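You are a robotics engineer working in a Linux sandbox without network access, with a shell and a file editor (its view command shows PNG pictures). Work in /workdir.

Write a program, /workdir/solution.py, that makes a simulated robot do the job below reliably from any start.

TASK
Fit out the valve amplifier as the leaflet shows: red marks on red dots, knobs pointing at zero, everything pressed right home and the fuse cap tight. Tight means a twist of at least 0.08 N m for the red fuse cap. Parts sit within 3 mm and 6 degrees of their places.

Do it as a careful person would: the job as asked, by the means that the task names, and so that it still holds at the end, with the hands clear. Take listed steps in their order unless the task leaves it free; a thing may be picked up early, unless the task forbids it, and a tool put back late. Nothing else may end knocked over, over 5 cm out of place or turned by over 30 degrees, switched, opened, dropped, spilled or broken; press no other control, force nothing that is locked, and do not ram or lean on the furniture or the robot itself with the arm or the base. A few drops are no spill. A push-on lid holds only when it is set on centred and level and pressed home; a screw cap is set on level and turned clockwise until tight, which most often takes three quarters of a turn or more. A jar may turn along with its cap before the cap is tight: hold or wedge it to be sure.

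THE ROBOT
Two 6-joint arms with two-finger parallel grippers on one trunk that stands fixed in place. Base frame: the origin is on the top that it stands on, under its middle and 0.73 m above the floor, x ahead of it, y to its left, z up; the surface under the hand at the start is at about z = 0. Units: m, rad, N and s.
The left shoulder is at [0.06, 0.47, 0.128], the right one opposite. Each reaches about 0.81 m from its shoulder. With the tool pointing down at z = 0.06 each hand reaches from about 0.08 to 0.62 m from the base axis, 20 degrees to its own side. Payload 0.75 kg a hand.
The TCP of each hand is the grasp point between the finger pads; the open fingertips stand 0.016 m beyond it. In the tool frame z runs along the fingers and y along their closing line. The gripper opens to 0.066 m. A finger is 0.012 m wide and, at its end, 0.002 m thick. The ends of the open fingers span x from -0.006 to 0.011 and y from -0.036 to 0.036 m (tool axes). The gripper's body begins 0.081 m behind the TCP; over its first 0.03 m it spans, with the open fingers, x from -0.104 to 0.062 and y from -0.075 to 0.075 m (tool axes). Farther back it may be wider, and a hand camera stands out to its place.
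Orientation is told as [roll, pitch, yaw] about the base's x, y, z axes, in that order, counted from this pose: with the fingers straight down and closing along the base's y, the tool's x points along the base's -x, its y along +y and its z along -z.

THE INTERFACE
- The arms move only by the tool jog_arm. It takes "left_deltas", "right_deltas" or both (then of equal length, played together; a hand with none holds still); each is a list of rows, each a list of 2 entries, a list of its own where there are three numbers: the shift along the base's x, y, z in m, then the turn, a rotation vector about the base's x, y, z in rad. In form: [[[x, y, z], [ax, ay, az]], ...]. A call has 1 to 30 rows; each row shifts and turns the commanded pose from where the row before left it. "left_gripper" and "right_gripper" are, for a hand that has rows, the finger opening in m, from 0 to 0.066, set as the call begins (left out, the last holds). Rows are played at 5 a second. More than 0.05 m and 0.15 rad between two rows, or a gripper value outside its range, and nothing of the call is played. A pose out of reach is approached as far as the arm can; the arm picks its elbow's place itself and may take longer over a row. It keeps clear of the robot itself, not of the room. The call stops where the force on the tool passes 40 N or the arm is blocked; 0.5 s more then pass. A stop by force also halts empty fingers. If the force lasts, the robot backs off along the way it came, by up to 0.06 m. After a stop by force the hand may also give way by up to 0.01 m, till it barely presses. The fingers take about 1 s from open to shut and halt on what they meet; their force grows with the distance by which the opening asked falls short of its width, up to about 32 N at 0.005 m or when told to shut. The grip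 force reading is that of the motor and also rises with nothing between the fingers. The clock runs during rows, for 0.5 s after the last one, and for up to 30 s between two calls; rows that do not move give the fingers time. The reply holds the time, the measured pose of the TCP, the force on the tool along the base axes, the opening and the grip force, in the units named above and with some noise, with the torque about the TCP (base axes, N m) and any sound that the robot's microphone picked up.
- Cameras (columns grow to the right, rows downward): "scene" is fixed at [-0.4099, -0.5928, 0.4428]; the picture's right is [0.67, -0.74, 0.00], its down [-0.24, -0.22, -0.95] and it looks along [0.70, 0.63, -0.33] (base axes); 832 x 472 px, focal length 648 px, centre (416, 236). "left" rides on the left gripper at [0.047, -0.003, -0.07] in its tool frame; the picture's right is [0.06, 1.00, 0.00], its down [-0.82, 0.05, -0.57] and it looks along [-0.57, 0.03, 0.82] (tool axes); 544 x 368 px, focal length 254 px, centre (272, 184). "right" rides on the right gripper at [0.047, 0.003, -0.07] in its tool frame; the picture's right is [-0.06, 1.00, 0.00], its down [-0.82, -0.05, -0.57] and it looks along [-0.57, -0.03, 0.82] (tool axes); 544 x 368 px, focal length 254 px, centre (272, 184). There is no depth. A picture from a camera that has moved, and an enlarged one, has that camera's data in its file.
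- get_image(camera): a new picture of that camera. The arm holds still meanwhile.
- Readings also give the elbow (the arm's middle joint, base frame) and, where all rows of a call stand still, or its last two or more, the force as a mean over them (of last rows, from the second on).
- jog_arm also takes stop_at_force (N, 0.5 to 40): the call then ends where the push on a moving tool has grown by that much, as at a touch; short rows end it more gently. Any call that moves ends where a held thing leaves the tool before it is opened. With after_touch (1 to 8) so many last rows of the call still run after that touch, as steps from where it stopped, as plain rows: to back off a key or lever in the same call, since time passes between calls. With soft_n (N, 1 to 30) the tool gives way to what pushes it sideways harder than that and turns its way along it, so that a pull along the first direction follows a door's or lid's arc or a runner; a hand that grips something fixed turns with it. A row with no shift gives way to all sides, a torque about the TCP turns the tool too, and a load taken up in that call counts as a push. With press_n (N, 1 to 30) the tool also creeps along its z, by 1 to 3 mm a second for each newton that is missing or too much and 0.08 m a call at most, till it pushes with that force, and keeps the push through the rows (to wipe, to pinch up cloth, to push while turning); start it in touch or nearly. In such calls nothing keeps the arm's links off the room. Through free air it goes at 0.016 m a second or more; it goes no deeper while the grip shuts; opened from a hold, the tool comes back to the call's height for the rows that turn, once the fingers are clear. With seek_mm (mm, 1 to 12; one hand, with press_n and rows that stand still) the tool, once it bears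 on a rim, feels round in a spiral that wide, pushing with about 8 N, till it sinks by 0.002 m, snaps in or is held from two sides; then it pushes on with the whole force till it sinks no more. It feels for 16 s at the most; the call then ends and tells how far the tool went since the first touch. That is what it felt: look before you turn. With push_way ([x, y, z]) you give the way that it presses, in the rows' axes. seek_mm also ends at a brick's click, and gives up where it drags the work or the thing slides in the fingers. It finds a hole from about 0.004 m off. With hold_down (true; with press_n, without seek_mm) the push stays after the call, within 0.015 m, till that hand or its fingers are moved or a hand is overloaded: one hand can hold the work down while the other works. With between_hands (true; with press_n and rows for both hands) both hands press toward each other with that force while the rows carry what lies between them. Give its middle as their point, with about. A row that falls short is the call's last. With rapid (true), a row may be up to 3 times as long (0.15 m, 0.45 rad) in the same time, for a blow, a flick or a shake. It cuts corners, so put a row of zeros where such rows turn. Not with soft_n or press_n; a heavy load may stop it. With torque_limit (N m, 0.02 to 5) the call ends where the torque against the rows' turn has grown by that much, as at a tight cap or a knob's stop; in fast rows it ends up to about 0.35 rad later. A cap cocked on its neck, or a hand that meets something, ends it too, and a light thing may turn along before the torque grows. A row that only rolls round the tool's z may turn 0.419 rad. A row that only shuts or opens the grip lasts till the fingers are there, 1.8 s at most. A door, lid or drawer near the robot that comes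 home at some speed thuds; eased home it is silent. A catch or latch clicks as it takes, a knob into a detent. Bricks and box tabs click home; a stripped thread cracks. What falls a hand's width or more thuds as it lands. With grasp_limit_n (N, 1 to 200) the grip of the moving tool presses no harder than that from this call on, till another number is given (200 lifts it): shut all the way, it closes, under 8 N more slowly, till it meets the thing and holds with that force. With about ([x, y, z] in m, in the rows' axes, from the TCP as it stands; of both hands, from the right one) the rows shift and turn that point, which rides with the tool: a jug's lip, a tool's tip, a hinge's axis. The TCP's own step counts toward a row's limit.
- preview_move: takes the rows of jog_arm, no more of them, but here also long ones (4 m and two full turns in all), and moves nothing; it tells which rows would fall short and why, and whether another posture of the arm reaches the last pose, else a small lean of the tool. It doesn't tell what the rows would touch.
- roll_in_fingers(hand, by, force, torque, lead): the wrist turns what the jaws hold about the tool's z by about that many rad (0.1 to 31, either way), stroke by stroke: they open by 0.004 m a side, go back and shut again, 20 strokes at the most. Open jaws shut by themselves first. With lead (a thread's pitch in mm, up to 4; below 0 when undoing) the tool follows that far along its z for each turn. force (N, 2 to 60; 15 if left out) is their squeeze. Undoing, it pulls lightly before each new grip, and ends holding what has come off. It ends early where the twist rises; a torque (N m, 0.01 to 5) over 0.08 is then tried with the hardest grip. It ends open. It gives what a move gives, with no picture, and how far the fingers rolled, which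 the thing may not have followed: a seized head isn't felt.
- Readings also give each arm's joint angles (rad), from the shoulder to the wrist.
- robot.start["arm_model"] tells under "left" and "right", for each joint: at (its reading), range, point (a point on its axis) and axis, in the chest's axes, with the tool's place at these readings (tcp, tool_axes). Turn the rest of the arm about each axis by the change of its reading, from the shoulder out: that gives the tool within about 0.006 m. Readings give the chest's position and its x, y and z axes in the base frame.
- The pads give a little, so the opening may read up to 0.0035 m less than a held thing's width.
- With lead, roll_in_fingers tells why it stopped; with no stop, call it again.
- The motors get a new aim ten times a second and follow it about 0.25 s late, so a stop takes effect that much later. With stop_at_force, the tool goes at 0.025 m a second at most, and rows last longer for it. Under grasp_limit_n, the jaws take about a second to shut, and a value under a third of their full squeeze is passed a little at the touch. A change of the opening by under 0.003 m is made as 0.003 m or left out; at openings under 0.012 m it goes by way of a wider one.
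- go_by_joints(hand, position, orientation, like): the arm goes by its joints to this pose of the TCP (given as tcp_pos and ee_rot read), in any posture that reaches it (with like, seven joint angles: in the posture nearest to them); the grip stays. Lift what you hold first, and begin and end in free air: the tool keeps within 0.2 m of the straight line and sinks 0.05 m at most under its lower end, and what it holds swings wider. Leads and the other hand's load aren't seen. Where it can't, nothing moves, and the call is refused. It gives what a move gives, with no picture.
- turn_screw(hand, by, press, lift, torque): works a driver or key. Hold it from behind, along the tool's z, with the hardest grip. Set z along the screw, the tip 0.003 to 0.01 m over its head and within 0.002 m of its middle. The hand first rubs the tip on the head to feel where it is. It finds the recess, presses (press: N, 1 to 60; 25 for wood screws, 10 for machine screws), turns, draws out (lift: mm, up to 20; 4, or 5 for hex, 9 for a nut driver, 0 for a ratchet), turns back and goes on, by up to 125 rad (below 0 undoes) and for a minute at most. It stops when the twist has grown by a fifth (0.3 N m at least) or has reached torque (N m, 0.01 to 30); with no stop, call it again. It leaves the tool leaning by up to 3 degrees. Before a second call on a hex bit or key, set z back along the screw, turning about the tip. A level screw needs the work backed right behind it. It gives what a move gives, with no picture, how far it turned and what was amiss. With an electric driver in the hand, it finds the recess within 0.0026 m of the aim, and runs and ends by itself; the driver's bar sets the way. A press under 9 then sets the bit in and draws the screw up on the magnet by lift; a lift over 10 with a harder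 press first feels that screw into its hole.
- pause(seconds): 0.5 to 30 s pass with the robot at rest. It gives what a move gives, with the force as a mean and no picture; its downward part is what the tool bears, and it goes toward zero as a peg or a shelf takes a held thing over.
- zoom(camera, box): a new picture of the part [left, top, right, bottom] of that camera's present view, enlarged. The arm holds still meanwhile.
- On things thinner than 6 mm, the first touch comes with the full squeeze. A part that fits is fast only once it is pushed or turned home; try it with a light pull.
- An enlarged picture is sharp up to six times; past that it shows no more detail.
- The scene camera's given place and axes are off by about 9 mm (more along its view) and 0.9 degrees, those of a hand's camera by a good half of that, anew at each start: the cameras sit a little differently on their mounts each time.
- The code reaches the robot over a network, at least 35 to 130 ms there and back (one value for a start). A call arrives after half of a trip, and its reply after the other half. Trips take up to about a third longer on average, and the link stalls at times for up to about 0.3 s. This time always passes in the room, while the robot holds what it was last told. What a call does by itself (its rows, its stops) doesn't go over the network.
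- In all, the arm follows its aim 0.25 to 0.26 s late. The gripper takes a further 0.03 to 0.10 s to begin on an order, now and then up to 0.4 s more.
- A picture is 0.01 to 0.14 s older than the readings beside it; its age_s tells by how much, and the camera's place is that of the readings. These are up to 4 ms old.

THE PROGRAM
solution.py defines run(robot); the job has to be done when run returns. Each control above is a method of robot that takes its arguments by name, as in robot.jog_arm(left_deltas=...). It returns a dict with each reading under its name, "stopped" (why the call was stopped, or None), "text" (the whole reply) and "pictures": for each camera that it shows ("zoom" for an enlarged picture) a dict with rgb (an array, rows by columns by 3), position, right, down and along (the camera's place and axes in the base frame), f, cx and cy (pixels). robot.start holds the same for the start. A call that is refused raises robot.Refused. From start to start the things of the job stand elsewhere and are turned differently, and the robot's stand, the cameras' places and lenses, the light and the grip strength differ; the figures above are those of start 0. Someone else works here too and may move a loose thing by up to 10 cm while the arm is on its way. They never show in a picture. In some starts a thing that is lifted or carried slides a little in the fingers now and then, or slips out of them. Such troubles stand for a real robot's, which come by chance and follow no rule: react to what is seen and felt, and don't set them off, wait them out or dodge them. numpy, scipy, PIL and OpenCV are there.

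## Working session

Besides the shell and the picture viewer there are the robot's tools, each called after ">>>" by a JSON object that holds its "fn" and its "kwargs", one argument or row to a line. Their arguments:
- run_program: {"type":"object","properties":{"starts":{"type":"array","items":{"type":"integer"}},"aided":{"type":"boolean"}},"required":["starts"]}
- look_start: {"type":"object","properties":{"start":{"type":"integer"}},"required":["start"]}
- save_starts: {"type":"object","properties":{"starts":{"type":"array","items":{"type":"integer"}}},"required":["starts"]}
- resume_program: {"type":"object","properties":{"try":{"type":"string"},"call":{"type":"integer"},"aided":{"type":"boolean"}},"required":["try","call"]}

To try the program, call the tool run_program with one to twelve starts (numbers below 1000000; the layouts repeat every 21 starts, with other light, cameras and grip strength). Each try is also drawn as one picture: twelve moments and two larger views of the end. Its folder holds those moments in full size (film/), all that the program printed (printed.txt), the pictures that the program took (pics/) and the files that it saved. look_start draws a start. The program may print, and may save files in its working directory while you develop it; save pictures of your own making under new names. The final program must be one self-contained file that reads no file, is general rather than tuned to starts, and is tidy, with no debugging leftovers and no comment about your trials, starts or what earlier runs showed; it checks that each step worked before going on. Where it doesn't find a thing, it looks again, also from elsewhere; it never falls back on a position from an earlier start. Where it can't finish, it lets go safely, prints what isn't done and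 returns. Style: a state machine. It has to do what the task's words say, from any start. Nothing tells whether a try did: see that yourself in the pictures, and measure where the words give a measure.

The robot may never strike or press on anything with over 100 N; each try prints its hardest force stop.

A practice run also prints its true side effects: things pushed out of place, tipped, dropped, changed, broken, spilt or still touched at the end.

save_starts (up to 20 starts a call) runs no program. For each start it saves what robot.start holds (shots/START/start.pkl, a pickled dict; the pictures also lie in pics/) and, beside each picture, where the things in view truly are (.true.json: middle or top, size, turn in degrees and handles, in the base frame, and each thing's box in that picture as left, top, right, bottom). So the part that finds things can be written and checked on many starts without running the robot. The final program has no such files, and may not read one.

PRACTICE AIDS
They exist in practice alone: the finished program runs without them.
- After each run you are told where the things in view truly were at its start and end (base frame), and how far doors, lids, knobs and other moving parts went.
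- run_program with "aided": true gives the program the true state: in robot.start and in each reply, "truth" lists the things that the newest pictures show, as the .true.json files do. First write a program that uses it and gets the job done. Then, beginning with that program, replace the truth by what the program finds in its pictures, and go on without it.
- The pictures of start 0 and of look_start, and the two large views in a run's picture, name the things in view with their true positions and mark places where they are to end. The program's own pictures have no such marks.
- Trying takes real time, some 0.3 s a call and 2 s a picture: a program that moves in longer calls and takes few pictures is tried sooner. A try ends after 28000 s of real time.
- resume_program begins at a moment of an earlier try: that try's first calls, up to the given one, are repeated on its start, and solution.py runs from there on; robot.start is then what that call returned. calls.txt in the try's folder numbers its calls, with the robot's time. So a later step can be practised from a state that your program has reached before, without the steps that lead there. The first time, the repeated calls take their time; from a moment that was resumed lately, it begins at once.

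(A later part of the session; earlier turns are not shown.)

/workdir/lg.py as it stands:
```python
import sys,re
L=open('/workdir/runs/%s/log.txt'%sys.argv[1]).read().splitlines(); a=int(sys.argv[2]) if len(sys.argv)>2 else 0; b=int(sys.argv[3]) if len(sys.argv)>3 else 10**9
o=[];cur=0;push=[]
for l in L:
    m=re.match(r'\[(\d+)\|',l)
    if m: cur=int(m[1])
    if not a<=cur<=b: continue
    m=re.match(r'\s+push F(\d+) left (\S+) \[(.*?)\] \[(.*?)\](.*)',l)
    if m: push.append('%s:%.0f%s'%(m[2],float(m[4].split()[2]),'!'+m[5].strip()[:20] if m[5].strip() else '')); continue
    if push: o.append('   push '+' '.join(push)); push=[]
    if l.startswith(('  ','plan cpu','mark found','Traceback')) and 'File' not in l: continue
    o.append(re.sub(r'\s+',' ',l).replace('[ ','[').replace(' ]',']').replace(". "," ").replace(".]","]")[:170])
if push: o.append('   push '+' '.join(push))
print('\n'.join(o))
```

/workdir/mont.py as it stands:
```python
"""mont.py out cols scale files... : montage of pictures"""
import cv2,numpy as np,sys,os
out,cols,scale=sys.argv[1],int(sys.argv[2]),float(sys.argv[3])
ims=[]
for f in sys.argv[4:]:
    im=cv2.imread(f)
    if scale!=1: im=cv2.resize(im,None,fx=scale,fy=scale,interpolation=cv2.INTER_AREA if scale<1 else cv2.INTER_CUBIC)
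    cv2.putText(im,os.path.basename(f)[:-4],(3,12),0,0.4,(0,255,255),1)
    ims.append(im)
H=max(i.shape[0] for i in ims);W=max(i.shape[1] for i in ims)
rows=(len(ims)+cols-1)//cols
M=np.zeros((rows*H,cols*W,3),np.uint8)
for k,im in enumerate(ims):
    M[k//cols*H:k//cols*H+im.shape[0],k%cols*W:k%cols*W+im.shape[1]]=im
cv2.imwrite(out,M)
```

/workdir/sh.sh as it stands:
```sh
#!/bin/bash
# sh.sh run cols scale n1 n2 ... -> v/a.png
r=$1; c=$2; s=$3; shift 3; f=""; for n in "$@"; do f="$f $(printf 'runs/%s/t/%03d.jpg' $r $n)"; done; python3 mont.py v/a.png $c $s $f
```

```bash
cd /workdir; python3 st.py 037 | cut -c1-220 | head -120
```

```text
# 037_start100
   [220|418] !! stopped in row 3 (left hand): it sank and bears again, or is held from two sides; the commanded pose is now the measured one 
   [961|1474] PRINT All parts are fitted.
   [964|1474] END cpu 216 rss 541
   done: svalv/L3 svalv/L2 lvalv capac/L2 fuse cap lknob/L2 sknob guard/L2
# 037_start101
   [311|516] SETBACK LOCATE Missing the large valve has to be looked for | locate:2959 locate:2270
   [544|875] !! stopped in row 3 (right hand): it sank and bears again, or is held from two sides; the commanded pose is now the measured one 
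   [923|1404] !! stopped in row 12 (right hand): the held thing left the tool; the commanded pose is now the measured one 
   [923|1404] SETBACK TAKE Setback the right arm was held up: stopped in row 12 (right hand): the held thing left the tool; the commanded pose is now the
   [1042|1611] PRINT All parts are fitted.
   [1045|1611] END cpu 189 rss 535
   done: svalv svalv/L2 lvalv/L2 capac/L2 fuse cap lknob sknob guard/L2
# 037_start102
   [197|374] SETBACK SET_DOWN Slid the small valve has slid in the fingers | set_down:2984 set_down:2449 check_hold:2417
   [418|705] !! stopped in row 3 (right hand): it sank and bears again, or is held from two sides; the commanded pose is now the measured one 
   [893|1400] PRINT All parts are fitted.
   [896|1400] END cpu 210 rss 528
   done: svalv svalv/L2 lvalv capac/L2 fuse cap/L2 lknob sknob guard/L2
# 037_start103
   [964|1483] PRINT All parts are fitted.
   [967|1483] END cpu 212 rss 507
   done: svalv svalv/L2 lvalv/L2 capac/L3 fuse cap lknob/L2 sknob guard/L2
# 037_start104
   [256|429] !! stopped in row 3 (left hand): it sank and bears again, or is held from two sides; the commanded pose is now the measured one 
   [490|770] !! stopped in row 5 (left hand): the force on the tool passed its limit at 40 N (the readings are from after the stop); the commanded pose i
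   [490|770] SETBACK TAKE Setback the left arm was held up: stopped in row 5 (left hand): the force on the tool passed its limit at 40 N (the readings ar
   [751|1114] SETBACK TAKE Setback the fingers did not close on the large knob | take:2974 take:2363 close_on:2350
   [756|1126] MOVED large cream knob [0.166, 0.201, 0.01] -139.0 0 -> [0.235, 0.229, 0.01] -142.0 0
   [760|1130] SETBACK LOCATE Missing the large knob has to be looked for | locate:2959 locate:2270
   [975|1432] PRINT All parts are fitted.
   [978|1432] END cpu 182 rss 506
   done: svalv svalv/L2 lvalv/L2 capac/L2 fuse cap lknob sknob/L2 guard/P1
# 037_start105
   [160|297] !! stopped in row 3 (left hand): it sank and bears again, or is held from two sides; the commanded pose is now the measured one 
   [864|1338] SETBACK PRESS Setback the chassis is not where it was | press:3013 press:2692 measure:2618 look:2597
   [945|1448] PRINT All parts are fitted.
   [948|1448] END cpu 178 rss 508
   done: svalv svalv lvalv capac/L2 fuse cap lknob/L2 sknob/L2 guard
# 037_start93
   [151|289] !! stopped in row 3 (left hand): it sank and bears again, or is held from two sides; the commanded pose is now the measured one 
   [182|359] !! stopped in row 6 (left hand): the held thing left the tool; the commanded pose is now the measured one 
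   [182|359] SETBACK TAKE Setback the left arm was held up: stopped in row 6 (left hand): the held thing left the tool; the commanded pose is now the mea
   [195|378] SETBACK TAKE Setback no hand can take the small valve from where it is | take:2973 choose_grip:2161
   [219|410] SETBACK CHOOSE Missing the small valve has to be looked for | choose:2942
   [273|479] SETBACK LOCATE Missing the small valve has to be looked for | locate:2959 locate:2270
   [409|678] PRINT Not done: small valve, large valve, capacitor, fuse, fuse cap, large knob, small knob, guard
   [412|678] END cpu 190 rss 503
   done: svalv
# 037_start94
   [369|608] !! stopped in row 3 (right hand): it sank and bears again, or is held from two sides; the commanded pose is now the measured one 
   [670|1046] SETBACK TAKE Setback the fingers did not close on the large knob | take:2974 take:2363 close_on:2350
   [674|1054] MOVED large cream knob [0.085, 0.102, 0.01] -82.0 0 -> [0.05, 0.155, 0.01] -77.0 0
   [678|1060] SETBACK LOCATE Missing the large knob has to be looked for | locate:2959 locate:2270
   [894|1382] PRINT All parts are fitted.
   [897|1382] END cpu 191 rss 505
   done: svalv svalv lvalv capac/L2 fuse cap lknob/L2 sknob guard/L2
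# 037_start96
   [444|741] !! stopped in row 3 (right hand): it sank and bears again, or is held from two sides; the commanded pose is now the measured one 
   [462|757] SETBACK PRESS Setback the capacitor does not show where the fingers should hold it | press:3013 press:2692 measure:2626
   [483|786] SETBACK BRING Slid the capacitor has slid in the fingers | bring:3003 arrive:2652 check_hold:2417
   [1021|1542] PRINT All parts are fitted.
   [1024|1542] END cpu 176 rss 495
   done: svalv svalv lvalv/L2 capac/L2 fuse cap lknob sknob guard/L2/P1
# 037_start97
   [786|1232] MOVED large cream knob [0.113, -0.01, 0.01] 112.0 0 -> [0.113, -0.055, 0.01] 115.0 1
   [786|1232] SETBACK TAKE Setback the large knob does not show before the fingers | take:2974 take:2360 last_look:2333
   [795|1245] SETBACK LOCATE Missing the large knob has to be looked for | locate:2959 locate:2270
   [1057|1644] PRINT All parts are fitted.
   [1060|1644] END cpu 217 rss 506
   done: svalv/L2 svalv/L2 lvalv capac/L2/T3 fuse cap lknob/L2 sknob guard/L2/P1
# 037_start98
   [152|282] !! stopped in row 3 (left hand): it sank and bears again, or is held from two sides; the commanded pose is now the measured one 
   [931|1478] PRINT All parts are fitted.
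   [934|1478] END cpu 167 rss 522
   done: svalv svalv/L2 lvalv/L2 capac/L2 fuse cap lknob/L2 sknob guard/L2/P1
# 037_start99
   [254|443] !! stopped in row 3 (left hand): it sank and bears again, or is held from two sides; the commanded pose is now the measured one 
   [439|712] SETBACK HAND_OVER Setback the fingers did not close on the capacitor | hand_over:2990 hand_over:2382 close_on:2350
   [507|862] MOVED beech valve block [0.355, 0.27, 0.011] -90.0 0 -> [0.342, 0.259, 0.011] -91.0 0
   [509|865] SETBACK SET_DOWN Missing the valve block has to be looked for | set_down:2984 set_down:2468
   [565|968] SETBACK SET_DOWN Slid the capacitor has slid in the fingers | set_down:2984 set_down:2449 check_hold:2417
   [694|1192] SETBACK SET_DOWN Setback the capacitor has been passed on again and again | set_down:2985 count_leg:2998
   [822|1425] SETBACK HAND_OVER Setback the capacitor has been passed on again and again | hand_over:2991 count_leg:2998
   [875|1495] SETBACK CHECK Setback the chassis is not where it was | check:3038 inspect:2632 look:2597
   [1214|1957] !! stopped in row 3 (right hand): it sank and bears again, or is held from two sides; the commanded pose is now the measured one snap
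   [1230|1988] SETBACK TAKE Setback the right arm was held up: out of reach | take:2974 take:2363 close_on:2344 line:437 follow:426 play:422
   [1265|2053] SETBACK CHOOSE Missing the guard has to be looked for | choose:2942
   [1361|2215] PRINT All parts are fitted.
   [1364|2215] END cpu 380 rss 469
   done: svalv svalv/L2 lvalv/L2 capac/L9 fuse cap lknob sknob guard/L2
```

```bash
cd /workdir; python3 lg.py 037_start93 165 420 | grep -v "push\|seek" | cut -c1-200 | head -90
```

```text
[165|305] inspect [23, 24] small valve 0.63 d [0.2 0.1 -0.2 0 0.8 0.2] marks [13, 30] ERR [-0.1 0.1 0.1 0.1 0.4 0.2] TRUE [0 -0 1] yaw -1 tilt 0
[165|305] DONE small valve legs 1 snapped True presses 0 tries 0 TRUE [0 -0 1] yaw -1 tilt 0
[165|305] == CHOOSE small valve cpu 76
[165|305] == LOCATE small valve cpu 76
[170|311] locate [25] valve block 0.66 d [0.5 1.9 -2.1 1.1 0.6 0.1] 
[173|314] rival score=0.343
[173|314] locate [26] small valve 0.67 d [-0.1 -0.5 -0.7 -0.5 -0.7 0] 
[173|314] mark [27] small valve 0.70 d [-0.2 0.4 0 0.3 0.1 124.7] mark 0.73 26
[173|314] == TAKE small valve cpu 78
[173|314] grip left cost 11.64 h61 w28 tilt 45 eye [51 -76 82]
[176|348] last look [28] small valve 0.59 d [-0.7 -0.2 0.4 -0.6 -0.3 0] 
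[181|357] closed 26.9 gap 38 F 33.2 miss [0.3 -0.4 0.3 -0.1 0 0.1]
[182|359] !! stopped in row 6 (left hand): the held thing left the tool; the commanded pose is now the measured one 
[182|359] SETBACK TAKE Setback the left arm was held up: stopped in row 6 (left hand): the held thing left the tool; the commanded pose is now the measured one | take:297
[182|359] == RECOVER small valve cpu 107
[182|359] == FIND_CHASSIS small valve cpu 107
[186|364] chassis left 38 [372.2 35.2 -0.7 0.2 0.1 -86.9] ([0.37, 0.034, 0.048], -87.0)
[186|364] == CHOOSE small valve cpu 107
[186|364] == SEARCH small valve cpu 107
[189|367] search [29] small valve 0.70 d [0 -0.4 0 -0.3 -0 0] 
[189|367] == CHOOSE small valve cpu 112
[189|367] == LOCATE small valve cpu 113
[192|374] locate [30] valve block 0.65 d [-0.9 -0.3 -0.1 -0.2 0.2 0] 
[195|378] rival score=0.377
[195|378] locate [31] small valve 0.61 d [1.1 1.3 -0.8 1.4 0.6 0] 
[195|378] mark [32] small valve 0.62 d [-0.1 0.6 -0.1 0.2 -0.7 157.6] mark 0.56 30
[195|378] == TAKE small valve cpu 114
[195|378] SETBACK TAKE Setback no hand can take the small valve from where it is | take:2973 choose_grip:2161
[195|378] == RECOVER small valve cpu 115
[195|378] == FIND_CHASSIS small valve cpu 115
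[199|383] chassis left 39 [373.5 35.7 -0.6 0.2 0 -86.9] ([0.37, 0.034, 0.048], -87.0)
[199|383] == CHOOSE small valve cpu 115
[199|383] == LOCATE small valve cpu 116
[202|386] locate [33] valve block 0.67 d [1 -0.6 0.5 -0.2 0 -0.1] 
[205|390] rival score=0.385
[205|390] locate [34] small valve 0.62 d [0.3 0.8 0.2 -0.1 0.4 -157.5] 
[205|390] mark [35] small valve 0.62 d [0.4 -0.5 -0.1 -0.5 -0.4 -0.2] mark 0.56 30
[205|390] == TAKE small valve cpu 117
[205|390] SETBACK TAKE Setback no hand can take the small valve from where it is | take:2973 choose_grip:2161
[205|390] == RECOVER small valve cpu 118
[205|390] == FIND_CHASSIS small valve cpu 118
[209|397] chassis left 39 [373.1 35.6 -0.6 0.1 0.2 -87] ([0.37, 0.034, 0.048], -87.0)
[209|397] == CHOOSE small valve cpu 118
[209|397] == LOCATE small valve cpu 119
[212|401] locate [36] valve block 0.65 d [-0.3 -0.2 -0.3 0.1 -0.4 0] 
[215|404] rival score=0.369
[215|404] locate [37] small valve 0.65 d [0.1 0.2 0.2 -0.1 0.3 -157.3] 
[215|404] mark [38] small valve 0.65 d [0.2 -0.4 -0 -0.4 -0.2 0.5] mark 0.55 28
[215|404] == TAKE small valve cpu 120
[215|404] SETBACK TAKE Setback no hand can take the small valve from where it is | take:2973 choose_grip:2161
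[215|404] == RECOVER small valve cpu 121
[215|404] == FIND_CHASSIS small valve cpu 121
[219|410] chassis left 38 [372.6 37.2 -2.6 0.4 0.2 -86.9] ([0.37, 0.034, 0.048], -87.0)
[219|410] == CHOOSE small valve cpu 121
[219|410] SETBACK CHOOSE Missing the small valve has to be looked for | choose:2942
[219|410] == RECOVER small valve cpu 122
[219|410] == FIND_CHASSIS small valve cpu 122
[223|412] chassis left 38 [374.5 35.9 -0.9 0.4 -0.1 -86.9] ([0.37, 0.034, 0.048], -87.0)
[223|412] == CHOOSE small valve cpu 122
[223|412] == SURVEY small valve cpu 122
[261|456] survey 39 50 leaflet 6; guard 3; valve block 4; fuse block 4; capacitor 3; fuse cap 3; large knob 4; small knob 4; small valve 428; large valve 3; fuse 4 clutte
[261|456] == CHOOSE small valve cpu 135
[261|456] == LOCATE small valve cpu 135
[266|474] locate [51] valve block 0.66 d [0.8 -0.5 0.6 -0.7 -0.2 -0.2] 
[273|479] rival score=0.226
[273|479] locate [52] small valve 0.27 d [-70.9 -0.3 54.3 -0.1 93.2 -1.7] 
[273|479] SETBACK LOCATE Missing the small valve has to be looked for | locate:2959 locate:2270
[273|479] == RECOVER small valve cpu 138
[273|479] == FIND_CHASSIS small valve cpu 138
[279|490] chassis left 37 [372.7 36.1 -1.1 0.1 0.1 -86.8] ([0.37, 0.034, 0.048], -87.0)
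[279|490] == CHOOSE small valve cpu 138
[279|490] == SEARCH small valve cpu 138
[282|494] search [53] small valve 0.60 d [-0 0.5 0 -0.1 0.1 -0] 
[282|494] == CHOOSE small valve cpu 144
[282|494] == LOCATE small valve cpu 144
[285|502] locate [54] valve block 0.66 d [-1 -0.5 -0.2 -0 -0.1 0] 
[288|504] rival score=0.413
[288|504] locate [55] small valve 0.69 d [0.8 -1.4 -0.1 -0.1 -0.5 0] 
[288|504] mark [56] small valve 0.63 d [-0 0.4 -0 0 -0.3 157.8] mark 0.41 30
[288|504] == TAKE small valve cpu 146
[288|504] SETBACK TAKE Setback no hand can take the small valve from where it is | take:2973 choose_grip:2161
[288|504] == RECOVER small valve cpu 147
[288|504] == FIND_CHASSIS small valve cpu 147
[292|510] chassis left 38 [373.2 36.1 -0.5 0.3 0 -86.8] ([0.37, 0.034, 0.048], -87.0)
[292|510] == CHOOSE small valve cpu 148
[292|510] == LOCATE small valve cpu 148
[295|514] locate [57] valve block 0.68 d [2.2 -0.5 0.1 -0.3 0.2 -0.1] 
[298|516] rival score=0.427
[298|516] locate [58] small valve 0.64 d [0.5 0.1 -0.3 0.4 -0.6 -157.8] 
[298|516] mark [59] small valve 0.62 d [0.3 -0.7 -0 -0.6 -0.2 -0.1] mark 0.42 30
```

```bash
cd /workdir; python3 lg.py 037_start97 560 790 | grep  "DONE\|inspect\|resists=True" | cut -c1-200 | head -20; python3 lg.py 037_start99 400 880 | grep -v "push\|seek\|== CHOOSE\|== LOCATE\|== CARRY" | cut -c1-170 | head -150
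```

```text
[579|935] inspect [125, 126] fuse 0.65 d [0.2 -0 -1.1 -0.4 0.3 -0] marks [6, 18] ERR [0.1 0 -0.1 -0.4 0.2 -0] TRUE [-0 0 -0] yaw -109 tilt 0
[579|935] DONE fuse legs 1 snapped False presses 0 tries 0 TRUE [-0 0 -0] yaw -109 tilt 0
[622|987] inspect [145, 146] fuse cap 0.69 d [-0.4 -0.2 3.4 -1.9 1.3 0] marks [7, 19] ERR [-0.5 -0.1 2.1 -2.1 1.2 0] TRUE [-0 0 3] yaw 38 tilt 0
[756|1172] twist roll=1.44 twist=0.297 aside=3.347 sunk=0.608 resists=True
[769|1193] twist roll=0.72 twist=0.273 aside=0.805 sunk=0.492 resists=True
[776|1203] inspect [150, 151] fuse cap 0.73 d [0.2 -0.4 -0.5 -1.1 0.1 0] marks [11, 18] ERR [-0 -0.5 -1.1 -1.1 -0.2 0] TRUE [-0 0 0] yaw 37 tilt 0
[776|1203] DONE fuse cap legs 1 snapped False presses 1 tries 0 TRUE [-0 0 0] yaw 37 tilt 0
[400|653] above rest [0.4 -0.1 21.7 -0.1 0.1 -0.1]
[416|670] locate [77] capacitor 0.73 d [-0.6 -0.5 1.5 0.2 -1.5 -60] 
[416|670] mark [78] capacitor 0.74 d [0.1 0.1 -0.1 0 -0.2 -5.9] mark 0.68 18
[416|670] == TAKE capacitor cpu 142
[416|670] grip left cost 6.66 h24 w34 tilt 75 eye [78 22 5]
[419|684] last look [79] capacitor 0.41 d [0.9 0.6 0.5 1 -0.2 -0] 
[423|690] closed 32.6 gap 58 F 30.9 miss [-0.1 -0.9 0.2 -0.3 0 -0.1]
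[426|693] swung [80] capacitor 0.25 d [11.2 2.2 25.2 19.1 -64.5 -2.7] (stayed 0.10)
[426|693] held [81] capacitor 0.25 d [11.2 2.2 25.2 19.1 -64.5 -2.7] (slid 0.12 kept 0.10)
[426|693] place costs=[11 inf 4]
[426|693] == HAND_OVER capacitor cpu 153
[430|698] swung [82] capacitor 0.28 d [17 5.3 22.3 18.4 -66.2 0.1] (stayed 0.09)
[430|698] held [83] capacitor 0.28 d [17 5.3 22.3 18.4 -66.2 0.1] (slid 0.07 kept 0.10)
[433|701] offered [84] capacitor 0.18 d [-5 -1.7 -2.6 0.3 0.2 0] 
[438|710] closed 0.0 gap 50 F 24.5 miss [0.6 -2 1.3 0.3 -0.2 -0.2]
[439|712] SETBACK HAND_OVER Setback the fingers did not close on the capacitor | hand_over:2990 hand_over:2382 close_on:2350
[439|712] == RECOVER capacitor cpu 154
[441|716] == FIND_CHASSIS capacitor cpu 154
[447|724] chassis right 30 [374.7 -68 -0.3 0.1 -0.2 0.9] ([0.368, -0.073, 0.048], 0.0)
[447|724] place costs=[11.1 inf 4]
[447|724] == HAND_OVER capacitor cpu 166
[453|746] swung [85] capacitor 0.21 d [16.9 5.5 22.3 17.4 -65.9 1.2] (stayed 0.08)
[453|746] held [86] capacitor 0.21 d [16.9 5.5 22.3 17.4 -65.9 1.2] (slid 0.07 kept 0.09)
[456|749] offered [87] capacitor 0.25 d [-4.9 -1.6 -3.5 0.5 0.7 0] 
[461|758] closed 0.0 gap 50 F 21.6 miss [2.9 -4.5 -0.5 0.3 0.1 0.7]
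[462|760] SETBACK HAND_OVER Setback the fingers did not close on the capacitor | hand_over:2990 hand_over:2382 close_on:2350
[462|760] == RECOVER capacitor cpu 167
[464|765] == FIND_CHASSIS capacitor cpu 167
[470|774] chassis right 29 [374 -68.6 -0.4 0 0 0.8] ([0.368, -0.073, 0.048], 0.0)
[470|774] place costs=[11.1 inf 4]
[470|774] == HAND_OVER capacitor cpu 178
[476|796] swung [88] capacitor 0.23 d [9.9 3.4 24.5 20.5 -66.7 -3.3] (stayed 0.07)
[476|796] held [89] capacitor 0.23 d [9.9 3.4 24.5 20.5 -66.7 -3.3] (slid 0.07 kept 0.07)
[479|799] offered [90] capacitor 0.04 d [-3.1 0 -1.9 0.3 0 -0] 
[485|810] closed 0.0 gap 50 F 23.9 miss [2.4 -4.9 -0.1 0.5 0.3 0.4]
[486|812] SETBACK HAND_OVER Setback the fingers did not close on the capacitor | hand_over:2990 hand_over:2382 close_on:2350
[486|812] == RECOVER capacitor cpu 179
[488|816] == FIND_CHASSIS capacitor cpu 179
[494|825] chassis right 27 [375.3 -69 -0.3 -0 -0 1] ([0.368, -0.073, 0.048], 0.0)
[494|825] == SET_DOWN capacitor cpu 180
[500|845] swung [91] capacitor 0.16 d [20 6 26.8 32.7 -115 -0.3] (stayed 0.08)
[500|845] held [92] capacitor 0.08 d [0.3 0.8 0.3 0.6 -0.2 2.5] (slid 0.12 kept 0.08)
[501|845] block [93] valve block 0.00 d [0 0 -0 0 -0 0] 
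[503|848] above rest [2.2 -0.8 38.8 -2.4 1.4 0.5]
[506|862] !! stopped in row 3 (left hand): it sank and bears again, or is held from two sides; the commanded pose is now the measured one 
[506|862] SEEK moved [-7.6 0.9 -5.4] [1 -0.1 2.1]
[507|862] MOVED beech valve block [0.355, 0.27, 0.011] -90.0 0 -> [0.342, 0.259, 0.011] -91.0 0
[508|862] swung [94] capacitor 0.38 d [-19.3 -4.9 -17.2 -5.9 22.9 6.9] (stayed 0.14)
[508|862] held [95] capacitor 0.38 d [-19.3 -4.9 -17.2 -5.9 22.9 6.9] (slid 0.16 kept 0.15)
[509|865] SETBACK SET_DOWN Missing the valve block has to be looked for | set_down:2984 set_down:2468
[509|865] == RECOVER capacitor cpu 190
[509|865] == FIND_CHASSIS capacitor cpu 190
[515|874] chassis right 21 [375.3 -69.8 -0.4 -0.1 -0.1 0.8] ([0.368, -0.073, 0.048], 0.0)
[515|874] == SURVEY capacitor cpu 193
[559|938] survey 96 108 capacitor 2; leaflet 6; guard 9; valve block 4; fuse block 10; fuse cap 8; large knob 5; small knob 6; fuse 9 clutter 15
[559|938] place costs=[10.4 inf inf]
[559|938] == SET_DOWN capacitor cpu 212
[565|968] swung [109] capacitor 0.55 d [-2.9 -0.1 -1.6 0.3 -0.5 -19.8] (stayed 0.49)
[565|968] held [110] capacitor 0.50 d [-3.2 0 -1.1 0 1.5 -19.3] (slid 0.50 kept 0.38)
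[565|968] SETBACK SET_DOWN Slid the capacitor has slid in the fingers | set_down:2984 set_down:2449 check_hold:2417
[565|968] place costs=[10.3 inf inf]
[565|968] == SET_DOWN capacitor cpu 225
[569|983] swung [111] capacitor 0.55 d [0.3 0.2 -0.5 0.9 -1.8 -4.4] (stayed 0.51)
[569|983] held [112] capacitor 0.49 d [0.1 0 0 -0.2 -0.3 7] (slid 0.51 kept 0.49)
[570|983] block [113] valve block 0.81 d [0.1 1.4 0.6 0 -0.3 -0.4] 
[573|990] above rest [-0.5 -0.1 22 -0.2 0 0]
[587|1007] locate [114] capacitor 0.77 d [0.6 -0.6 2.5 1.1 0.2 -44.6] 
[587|1007] mark [115] capacitor 0.78 d [0 0.1 0 0.1 -0 -0.4] mark 0.00 0
[590|1013] mark [116] capacitor 0.72 d [-1.5 -0.3 -0.7 -2 0.4 13.2] mark 0.68 21
[590|1013] == TAKE capacitor cpu 226
[590|1013] grip left cost 7.45 h24 w34 tilt 75 eye [75 21 4]
[593|1032] last look [117] capacitor 0.42 d [1.3 0.4 0.5 1.3 -0.5 -0] 
[597|1039] closed 32.6 gap 58 F 31.2 miss [-0.9 0.4 0.4 -0 0.4 0]
[599|1041] held [118] capacitor 0.51 d [-0 -0 -0.3 -0.1 -0.5 -3.2] (slid 0.51 kept 0.51)
[599|1041] place costs=[10.4 inf inf]
[599|1041] == SET_DOWN capacitor cpu 239
[602|1042] held [119] capacitor 0.53 d [0.4 0.2 -0.1 0.2 -0.4 -0.1] (slid 0.53 kept 0.53)
[603|1042] block [120] valve block 0.00 d [-0 0 0 -0 -0 0] 
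[605|1047] above rest [-0.2 0.3 19.8 -0.1 0 -0.3]
[621|1064] locate [121] capacitor 0.73 d [-0.5 -0.7 2 0.8 -1 -45] 
[621|1064] mark [122] capacitor 0.73 d [0.1 0.1 -0 0.3 -0 -141.3] mark 0.00 0
[624|1070] mark [123] capacitor 0.70 d [-0.9 -0.5 -0 -1 1.6 5.6] mark 0.57 20
[624|1070] == TAKE capacitor cpu 240
[624|1070] grip left cost 7.22 h24 w34 tilt 75 eye [75 21 4]
[628|1091] last look [124] capacitor 0.41 d [0.8 0.9 0.3 0.9 -0.5 -0] 
[632|1097] closed 32.6 gap 58 F 31.3 miss [-0.3 1 0.6 0.1 0.1 -0]
[634|1100] held [125] capacitor 0.54 d [0.5 -0.4 -0.1 0.2 -0.7 -5.5] (slid 0.54 kept 0.54)
[634|1100] place costs=[10.5 inf inf]
[634|1100] == SET_DOWN capacitor cpu 252
[637|1101] held [126] capacitor 0.52 d [0.1 0 -0 0.2 -0.2 -0.3] (slid 0.52 kept 0.52)
[638|1101] block [127] valve block 0.00 d [-0 0 0 -0 -0 0] 
[643|1112] above rest [-0.5 -0 20.2 0.2 0 -0]
[660|1132] locate [128] capacitor 0.74 d [0.4 -0.9 1.5 1.1 -0.8 -30] 
[660|1132] mark [129] capacitor 0.74 d [0 0 -0.1 0.1 -0.2 3] mark 0.00 0
[663|1137] mark [130] capacitor 0.71 d [-1.2 -0.5 0.1 -1.3 1.2 4.6] mark 0.66 23
[663|1137] == TAKE capacitor cpu 253
[663|1137] grip left cost 7.41 h24 w34 tilt 75 eye [75 21 4]
[667|1158] last look [131] capacitor 0.42 d [0.1 0.3 0.6 0.1 -0.4 -0] 
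[671|1165] closed 32.6 gap 58 F 30.6 miss [-0.5 0.1 0.1 -0.1 -0.1 -0.2]
[673|1167] held [132] capacitor 0.50 d [0.8 0.7 -0.1 0.8 -0.5 -4.7] (slid 0.53 kept 0.50)
[673|1167] place costs=[10.5 inf inf]
[673|1167] == SET_DOWN capacitor cpu 266
[676|1168] held [133] capacitor 0.52 d [0.3 0.1 -0.1 0.1 -0.3 -0] (slid 0.54 kept 0.52)
[677|1168] block [134] valve block 0.00 d [-0 0 0 -0 -0 0] 
[682|1179] above rest [-1 -0.1 20.5 0.1 0.1 0.2]
[694|1192] SETBACK SET_DOWN Setback the capacitor has been passed on again and again | set_down:2985 count_leg:2998
[694|1192] == RECOVER capacitor cpu 266
[694|1192] == FIND_CHASSIS capacitor cpu 266
[700|1203] chassis right 30 [374.4 -69.2 -0.2 -0 -0 0.8] ([0.368, -0.073, 0.048], 0.0)
[705|1212] locate [135] capacitor 0.79 d [-0.4 -0.4 2.4 0.8 0.8 -30] 
[705|1212] mark [136] capacitor 0.79 d [-0 0.1 -0 0.1 0.1 -0.8] mark 0.00 0
[708|1218] mark [137] capacitor 0.77 d [-0.3 -0.2 -1 -2.1 -0.8 1.8] mark 0.72 18
[708|1218] == TAKE capacitor cpu 267
[708|1218] grip left cost 7.04 h24 w34 tilt 75 eye [75 21 4]
[711|1236] last look [138] capacitor 0.37 d [-0.5 -0.2 0.7 0.4 0.1 0] 
[715|1242] closed 32.6 gap 58 F 30.6 miss [-0.1 0.1 0.7 -0 0 -0.2]
[717|1244] held [139] capacitor 0.50 d [0.8 0.6 0.1 0.9 -0.7 0.1] (slid 0.54 kept 0.50)
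[717|1244] place costs=[10.7 inf inf]
[717|1244] == SET_DOWN capacitor cpu 280
[721|1246] swung [140] capacitor 0.50 d [1.5 0.5 -0.3 0.6 -1.4 -0.9] (stayed 0.48)
[721|1246] held [141] capacitor 0.49 d [0.4 0.1 -0 0.1 -0.3 -0.4] (slid 0.50 kept 0.49)
[722|1246] block [142] valve block 0.00 d [-0 0 0 -0 -0 0] 
[723|1249] above rest [-0.3 0.4 21.9 0.1 -0.1 0.1]
[736|1263] SETBACK SET_DOWN Setback the capacitor has been passed on again and again | set_down:2985 count_leg:2998
[736|1263] == RECOVER capacitor cpu 280
[736|1263] == FIND_CHASSIS capacitor cpu 280
[742|1274] chassis right 29 [374.7 -68.8 -0.4 0 -0.1 0.8] ([0.368, -0.073, 0.048], 0.0)
[747|1283] locate [143] capacitor 0.77 d [0 -0.5 2.4 1.2 -0.5 -45] 
[747|1283] mark [144] capacitor 0.77 d [0.1 0.1 -0 0.1 -0.1 1.2] mark 0.00 0
[750|1288] mark [145] capacitor 0.71 d [-1.3 -0.5 -1 -1.4 1.1 5.7] mark 0.63 20
[750|1288] == TAKE capacitor cpu 281
[750|1288] grip left cost 6.75 h24 w34 tilt 75 eye [78 22 5]
[754|1308] last look [146] capacitor 0.41 d [1.2 0.7 0.9 0.9 -0.7 -0] 
[758|1315] closed 32.6 gap 58 F 30.7 miss [-0.5 0.3 -0.4 -0.2 0.2 -0.2]
[760|1317] held [147] capacitor 0.53 d [0.1 0.3 -0.2 0.1 -0.4 -5.4] (slid 0.54 kept 0.53)
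[760|1317] place costs=[10.5 inf inf]
[760|1317] == SET_DOWN capacitor cpu 294
[763|1319] held [148] capacitor 0.53 d [0 -0.2 0 -0 -0.1 -1.1] (slid 0.53 kept 0.53)
[764|1319] block [149] valve block 0.00 d [-0 0 0 -0 -0 0] 
[768|1328] above rest [0.5 -0.3 20.6 0.1 -0.1 -0.3]
[781|1342] SETBACK SET_DOWN Setback the capacitor has been passed on again and again | set_down:2985 count_leg:2998
[781|1342] == RECOVER capacitor cpu 294
[781|1342] == FIND_CHASSIS capacitor cpu 294
[787|1353] chassis right 29 [374.2 -68.9 -0.5 0 -0 0.7] ([0.368, -0.073, 0.048], 0.0)
[792|1362] locate [150] capacitor 0.79 d [-0.5 -0.9 2.4 0.7 0.9 -30] 
[792|1362] mark [151] capacitor 0.79 d [-0 0.1 0 0.1 0.1 0.6] mark 0.00 0
[795|1368] mark [152] capacitor 0.62 d [0.5 0.9 -0.3 2.5 -1.3 -156.9] mark 0.00 0
[799|1376] mark [153] capacitor 0.72 d [0 -0.5 -0.8 -1.9 -0.9 0.9] mark 0.59 21
[799|1376] == TAKE capacitor cpu 295
[799|1376] grip left cost 6.75 h24 w34 tilt 75 eye [78 22 5]
```

```bash
cd /workdir; ./sh.sh 037_start93 3 0.75 26 27 28 29 31 32; cat exp/fm.py | head -50; sed -n 1,171p src/40_space.py
```

```text
import sys; sys.path[:0]=['/workdir','/workdir/exp']
import h2, pickle
from core import *
import core,builtins; core.trace=lambda *a,**k:None; print=builtins.print
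run,call=sys.argv[1],int(sys.argv[2])
j=pickle.load(open('/workdir/runs/%s/cp/%d.pkl'%(run,call),'rb')); c=j.cell; th=j.thing; st=j.steps[0]
G=grips_for(th.kind); n=len(G)//24
tilt=lambda g: round(np.degrees(np.arctan2(-(g.pose[:3,2]@[1,0,0]),-g.pose[2,2])),1)
keys=sorted({tilt(g) for g in G[:n]})
for arm in c.arms:
    co=fitting_costs(c,arm,th,st,G)[0].reshape(24,n)
    print(arm.name,'rows tilt; cols side')
    for k in keys:
        m=co[:,[i for i in range(n) if tilt(G[i])==k]].min(1)
        if np.isfinite(m).any(): print('%6.1f'%k,' '.join('%3.1f'%x if x<10 else ' . ' for x in m))
if c.holder:
    a=c.holder; T=c.chassis@st.home@a.grip.pose
    tools=np.array([T,shift(UP*0.046)@T,T@shift(-UP*STAND_OFF)])
    J=a.solve(tools,-1); print(J.round(2),a.leeway(J),arm_clearance(a,J,c.furniture(th),a.grip.gap)); z=a.grip.pose[:3,2]; print('az',np.degrees(np.arctan2(-z[1],-z[0])),'tilt',np.degrees(np.arccos(-z[2])))
# ------------------------------------------------------------------------------------------------
# Free space. The robot is a set of balls, everything else a set of boxes and cylinders.
# ------------------------------------------------------------------------------------------------

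# Balls as x, y, z and radius in the tool's frame; a finger's y counts from its pad.
FINGER_BALLS = MM * np.array([
    [-1.5, 1, 14, 2.5], [6.5, 1, 14, 2.5], [-2, 2.5, 6, 4], [7, 2.5, 6, 4], [-5, 5.5, -5, 6], [9, 5.5, -5, 6],
    [-9, 9.5, -18, 9], [12, 9.5, -18, 9], [-13, 13, -33, 12], [15, 13, -33, 12],
    [-16, 17, -50, 14], [18, 17, -50, 14], [0, 20, -64, 16]])
HAND_BALLS = MM * np.array(
    [[x, y, -99, 22] for x in (-7, 9) for y in (-58, -30, 0, 30, 58)]
    + [[-93, y, -98, 15] for y in (-14, 14)]
    + [[51, 0, -73, 12], [35, 0, -80, 12], [-45, 0, -115, 24], [-82, -14, -123, 30], [-82, 14, -123, 30],
       [0, 0, -135, 36], [0, 0, -170, 42], [0, 0, -205, 50]])
FOREARM_BALLS = MM * np.array([[0, 0, z, 38] for z in (0, 50, 100, 150, 200, 250)])
UPPER_ARM_BALLS = MM * np.array([[0, 0, 300, 40]])


@dataclass
class Solid:
    """A box about the middle of its pose or, if round, a cylinder along its z."""
    pose: np.ndarray
    half: tuple
    round: bool = False

    def distance(self, points):
        local = np.abs((points - place(self.pose)) @ self.pose[:3, :3])
        if self.round:
            excess = np.stack([np.hypot(local[..., 0], local[..., 1]) - self.half[0],
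                               local[..., 2] - self.half[2]], -1)
        else:
            excess = local - self.half
        return length(np.maximum(excess, 0)) + np.minimum(excess.max(-1), 0)

    def at(self, pose):
        return Solid(pose @ self.pose, self.half, self.round)

    @property
    def corners(self):
        x, y, z = self.half
        return moved(self.pose, lathe([(-z, x), (z, x)], sides=12) if self.round else brick((-x, x), (-y, y), (-z, z)))

    def balls(self):
        """Small balls that stand for the solid when it is carried."""
        points = np.stack(grid(*(np.linspace(-half, half, int(half / 0.02) + 2) for half in self.half)), -1)
        if self.round:
            points[:, :2] *= self.half[0] / np.maximum(length(points[:, :2]), self.half[0])[:, None]
        return np.column_stack([moved(self.pose, points), np.full(len(points), 3 * MM)])


def box(low, high):
    low, high = np.array(low, float), np.array(high, float)
    return Solid(shift((low + high) / 2), tuple((high - low) / 2))


def cylinder(radius, bottom, top, x=0.0, y=0.0):
    return Solid(shift([x, y, (bottom + top) / 2]), (radius, radius, (top - bottom) / 2), True)


def rod(start, end, radius):
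    way = np.subtract(end, start)
    pose = shift(start) @ turn("z", np.arctan2(way[1], way[0])) @ turn("y", np.arctan2(length(way[:2]), way[2]))
    return cylinder(radius, 0, length(way)).at(pose)


TABLE = box([-2, -2, -1], [2, 2, 0])
ROBOT_BODY = [cylinder(0.055, 0, 0.09), rod([0, 0, 0.05], [-0.22, 0, 0.75], 0.035),
              *(cylinder(radius, 0, top, *shoulder_of(side)[:2]) for side in SIDES.values()
                for radius, top in ((0.113, 0.095), (0.06, 0.2)))]
WORK_LIMITS = [box([0.70, -2, 0], [2, 2, 2]), box([-2, 0.62, 0], [2, 2, 2])]


def gripper_balls(gap):
    finger = FINGER_BALLS + [0, gap / 2, 0, 0]
    return np.vstack([finger, finger * [1, -1, 1, 1], HAND_BALLS])


def placed_balls(poses, balls):
    return moved(poses, balls[:, :3]), balls[:, 3]


def clearance(centres, radii, solids):
    """The least distance between balls (... x n x 3) and solids."""
    least = np.full(centres.shape[:-2], np.inf)
    flat = centres.reshape(-1, *centres.shape[-2:])
    if not len(flat):
        return least
    low, high = flat.min(0), flat.max(0)
    middles, reach = (low + high) / 2, length(high - low) / 2 + radii + 0.05
    for solid in solids:
        near = solid.distance(middles) < reach
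        if near.any():
            least = np.minimum(least, (solid.distance(centres[..., near, :]) - radii[near]).min(-1))
    return np.minimum(least, 0.05)


def arm_clearance(arm, joints, solids, gap, load=None):
    """The least distance of an arm, and of the balls of its load, from the solids."""
    frames = link_poses(arm.side, joints)
    balls = gripper_balls(gap) if load is None else np.vstack([gripper_balls(gap), load])
    groups = [placed_balls(frames[6], balls), placed_balls(frames[2], FOREARM_BALLS), placed_balls(frames[1], UPPER_ARM_BALLS)]
    centres, radii = zip(*groups)
    return clearance(np.concatenate(centres, -2), np.concatenate(radii), solids)


def arm_solids(arm, joints):
    """An arm as an obstacle for the other one."""
    frames = link_poses(arm.side, joints)
    hand = [box([-0.03, -0.08, -0.125], [0.035, 0.08, -0.07]), box([-0.11, -0.04, -0.155], [0, 0.04, -0.095]),
            box([0.02, -0.015, -0.09], [0.065, 0.015, -0.06]), cylinder(0.05, -0.24, -0.11),
            box([-0.025, -arm.gap / 2 - 0.032, -0.07], [0.027, arm.gap / 2 + 0.032, -0.02]),
            box([-0.014, -arm.gap / 2 - 0.016, -0.02], [0.017, arm.gap / 2 + 0.016, 0.016])]
    return ([solid.at(frames[6]) for solid in hand]
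            + [rod(place(frames[1]), place(frames[2]), 0.07), rod(place(frames[2]), place(frames[3]), 0.045)])


def sampled(path, step=0.03):
    legs = [np.linspace(a, b, int(np.abs(b - a).max() / step) + 2) for a, b in zip(path, path[1:])]
    return np.vstack(legs)


def travel(first, last):
    """A measure of the time between two postures."""
    return length((last - first) * [1.5, 1.5, 1.2, 0.7, 0.8, 0.6])


def drawn_in(joints, share):
    """The posture with the wrist drawn up and toward the shoulder, the hand leaning as before."""
    change = share * (np.array([-0.45, 1.5]) - joints[1:3])
    return joints + [0, change[0], change[1], 0, -change.sum() * np.cos(joints[3]), 0]


def explore(arm, start, goal, free, random):
    """A free joint path found by growing a tree from each end, or None."""
    trees = [[start]], [[goal]]
    for attempt in range(400):
        own, other = trees[attempt % 2], trees[1 - attempt % 2]
        scatter = random.normal(size=6) * [0.3, 0.2, 0.25, 0.6, 0.4, 0.8] * random.uniform(0.1, 1.2) ** 2
        aim = arm.within_range(drawn_in(own[random.integers(len(own))][-1], random.uniform(0, 0.8) ** 2) + scatter)
        branch, meeting = (min(tree, key=lambda twig: travel(twig[-1], aim)) for tree in (own, other))
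        if free([branch[-1], aim]):
            own.append([*branch, aim])
            if free([aim, meeting[-1]]):
                path = (own[-1] + meeting[::-1])[::-1 if attempt % 2 else 1]
                for index in range(len(path) - 2, 0, -1):
                    if free([path[index - 1], path[index + 1]]):
                        del path[index]
    return None


def routes(arm, goal, solids, gap, load, random):
    """Yields free joint paths from where the arm is to the goal, each with the pace that suits it."""
    start = arm.joints
    ends = arm_clearance(arm, np.array([start, goal]), solids, gap, load) - 1.5 * MM

    def free(path):
        joints = sampled(path)
        needed = np.minimum(ends[0] + 2 * margin * travel(start, joints), ends[1] + 2 * margin * travel(goal, joints))
        return all(np.all(arm_clearance(arm, joints[::step], solids, gap, load) >= np.minimum(needed[::step], margin))
                   for step in (6, 1))

    options = [[]] + [[drawn_in((start + goal) / 2, share)] for share in (0.3, 0.6, 1.0)]
    options += [[drawn_in(start, a), drawn_in(goal, b)] for a in (0.2, 0.5, 1.0) for b in (0.2, 0.5, 1.0)]
    paths = sorted((np.array([start, *arm.within_range(np.reshape(option, (-1, 6))), goal]) for option in options),
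                   key=lambda path: travel(path[:-1], path[1:]).sum())
    for margin, pace in ((0.02, 1.0), (0.009, 0.4)):
        yield from ((path[1:], pace) for path in itertools.islice(filter(free, paths), 2))
        path = explore(arm, start, goal, free, random)
        if path is not None:
            yield path[1:], 0.6 * pace
```

View /workdir/v/a.png

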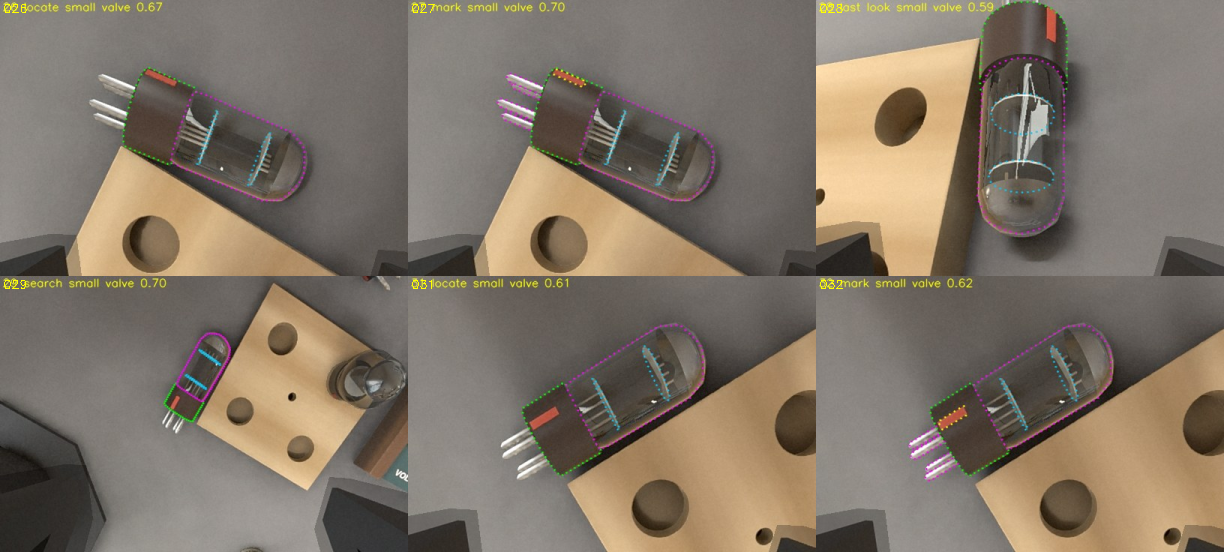

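```bash
cd /workdir; ./sh.sh 037_start99 3 0.75 78 79 80 81 82 84 91 94 109; python3 lg.py 037_start99 340 402 | grep -v "push\|seek\|== CHOOSE\|== LOCATE\|== CARRY" | cut -c1-170 | head -40; grep -n "^42[0-9] \|^41[0-9] " runs/037_start99/calls.txt | cut -c1-200
```

```text
[344|569] measure [63, 64] large valve 0.60 d [-0.1 0.1 0.1 -0 -0 0.3] marks [11, 30] ERR [-1.2 -0.2 1.4 0.2 0.3 0.1] TRUE [-1 -1 18] yaw -2 tilt 0
[348|572] measure [65, 66] large valve 0.60 d [0 -0 -0 -0 0 -0] marks [12, 31] ERR [0.3 0 3.7 -0.2 0.1 -0.1] TRUE [-0 -0 20] yaw -2 tilt 0
[348|572] == PRESS large valve cpu 128
[359|589] !! stopped in row 3 (left hand): it sank and bears again, or is held from two sides; the commanded pose is now the measured one 
[359|589] SEEK moved [-1.5 2.1 -9.5] [-1.6 -1.5 0.8]
[369|599] !! snap
[371|601] == RELEASE large valve cpu 128
[373|606] == CHECK large valve cpu 128
[375|606] inspect [67, 68] large valve 0.58 d [-0.1 0 -0 -0.3 0.6 1.4] marks [13, 29] ERR [0.1 0.2 0.2 -0.5 0.8 1.4] TRUE [1 -0 1] yaw 0 tilt 1
[375|606] DONE large valve legs 2 snapped True presses 0 tries 0 TRUE [1 -0 1] yaw 0 tilt 1
[380|614] locate [69] valve block 0.81 d [0.4 -0.6 -0.2 -0 0 0] 
[383|617] locate [70] capacitor 0.66 d [-0.2 -0.2 -0.7 0.2 1.5 -0] 
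[383|617] mark [71] capacitor 0.62 d [0 0.3 -0 -0 0.1 90.1] mark 0.40 24
[383|617] == TAKE capacitor cpu 129
[383|617] grip left cost 7.38 h24 w34 tilt 75 eye [78 1 4]
[386|632] last look [72] capacitor 0.65 d [1.2 1 -0.1 -0 -0.9 0] 
[390|638] closed 32.6 gap 58 F 30.9 miss [-0.6 0.1 1.4 -0.1 -0.2 0.1]
[392|641] held [73] capacitor 0.57 d [0.4 0.2 -0.7 -0.8 -0.4 -1.5] (slid 0.57 kept 0.57)
[392|641] place costs=[11 inf inf]
[392|641] == SET_DOWN capacitor cpu 140
[396|646] swung [74] capacitor 0.44 d [-1.5 0.1 0 0.3 -0.2 3.9] (stayed 0.44)
[396|646] held [75] capacitor 0.46 d [-0.9 0.1 -0.1 0.5 -0.5 3.8] (slid 0.46 kept 0.46)
[397|646] block [76] valve block 0.00 d [0 0 -0 0 -0 0] 
[400|653] above rest [0.4 -0.1 21.7 -0.1 0.1 -0.1]
410:410 662.4 s jog_arm
411:411 663.6 s jog_arm
412:412 665.3 s jog_arm
413:413 667.5 s jog_arm
414:414 667.7 s preview_move
415:415 669.9 s jog_arm
416:416 669.9 s zoom
417:417 681.6 s preview_move
418:418 684.0 s jog_arm
419:419 684.1 s zoom
420:420 685.6 s jog_arm
421:421 687.0 s jog_arm
422:422 688.8 s jog_arm
423:423 690.5 s jog_arm
424:424 692.7 s jog_arm
425:425 692.8 s zoom
426:426 692.9 s get_image
427:427 693.7 s preview_move
428:428 697.5 s jog_arm
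429:429 697.5 s zoom
```

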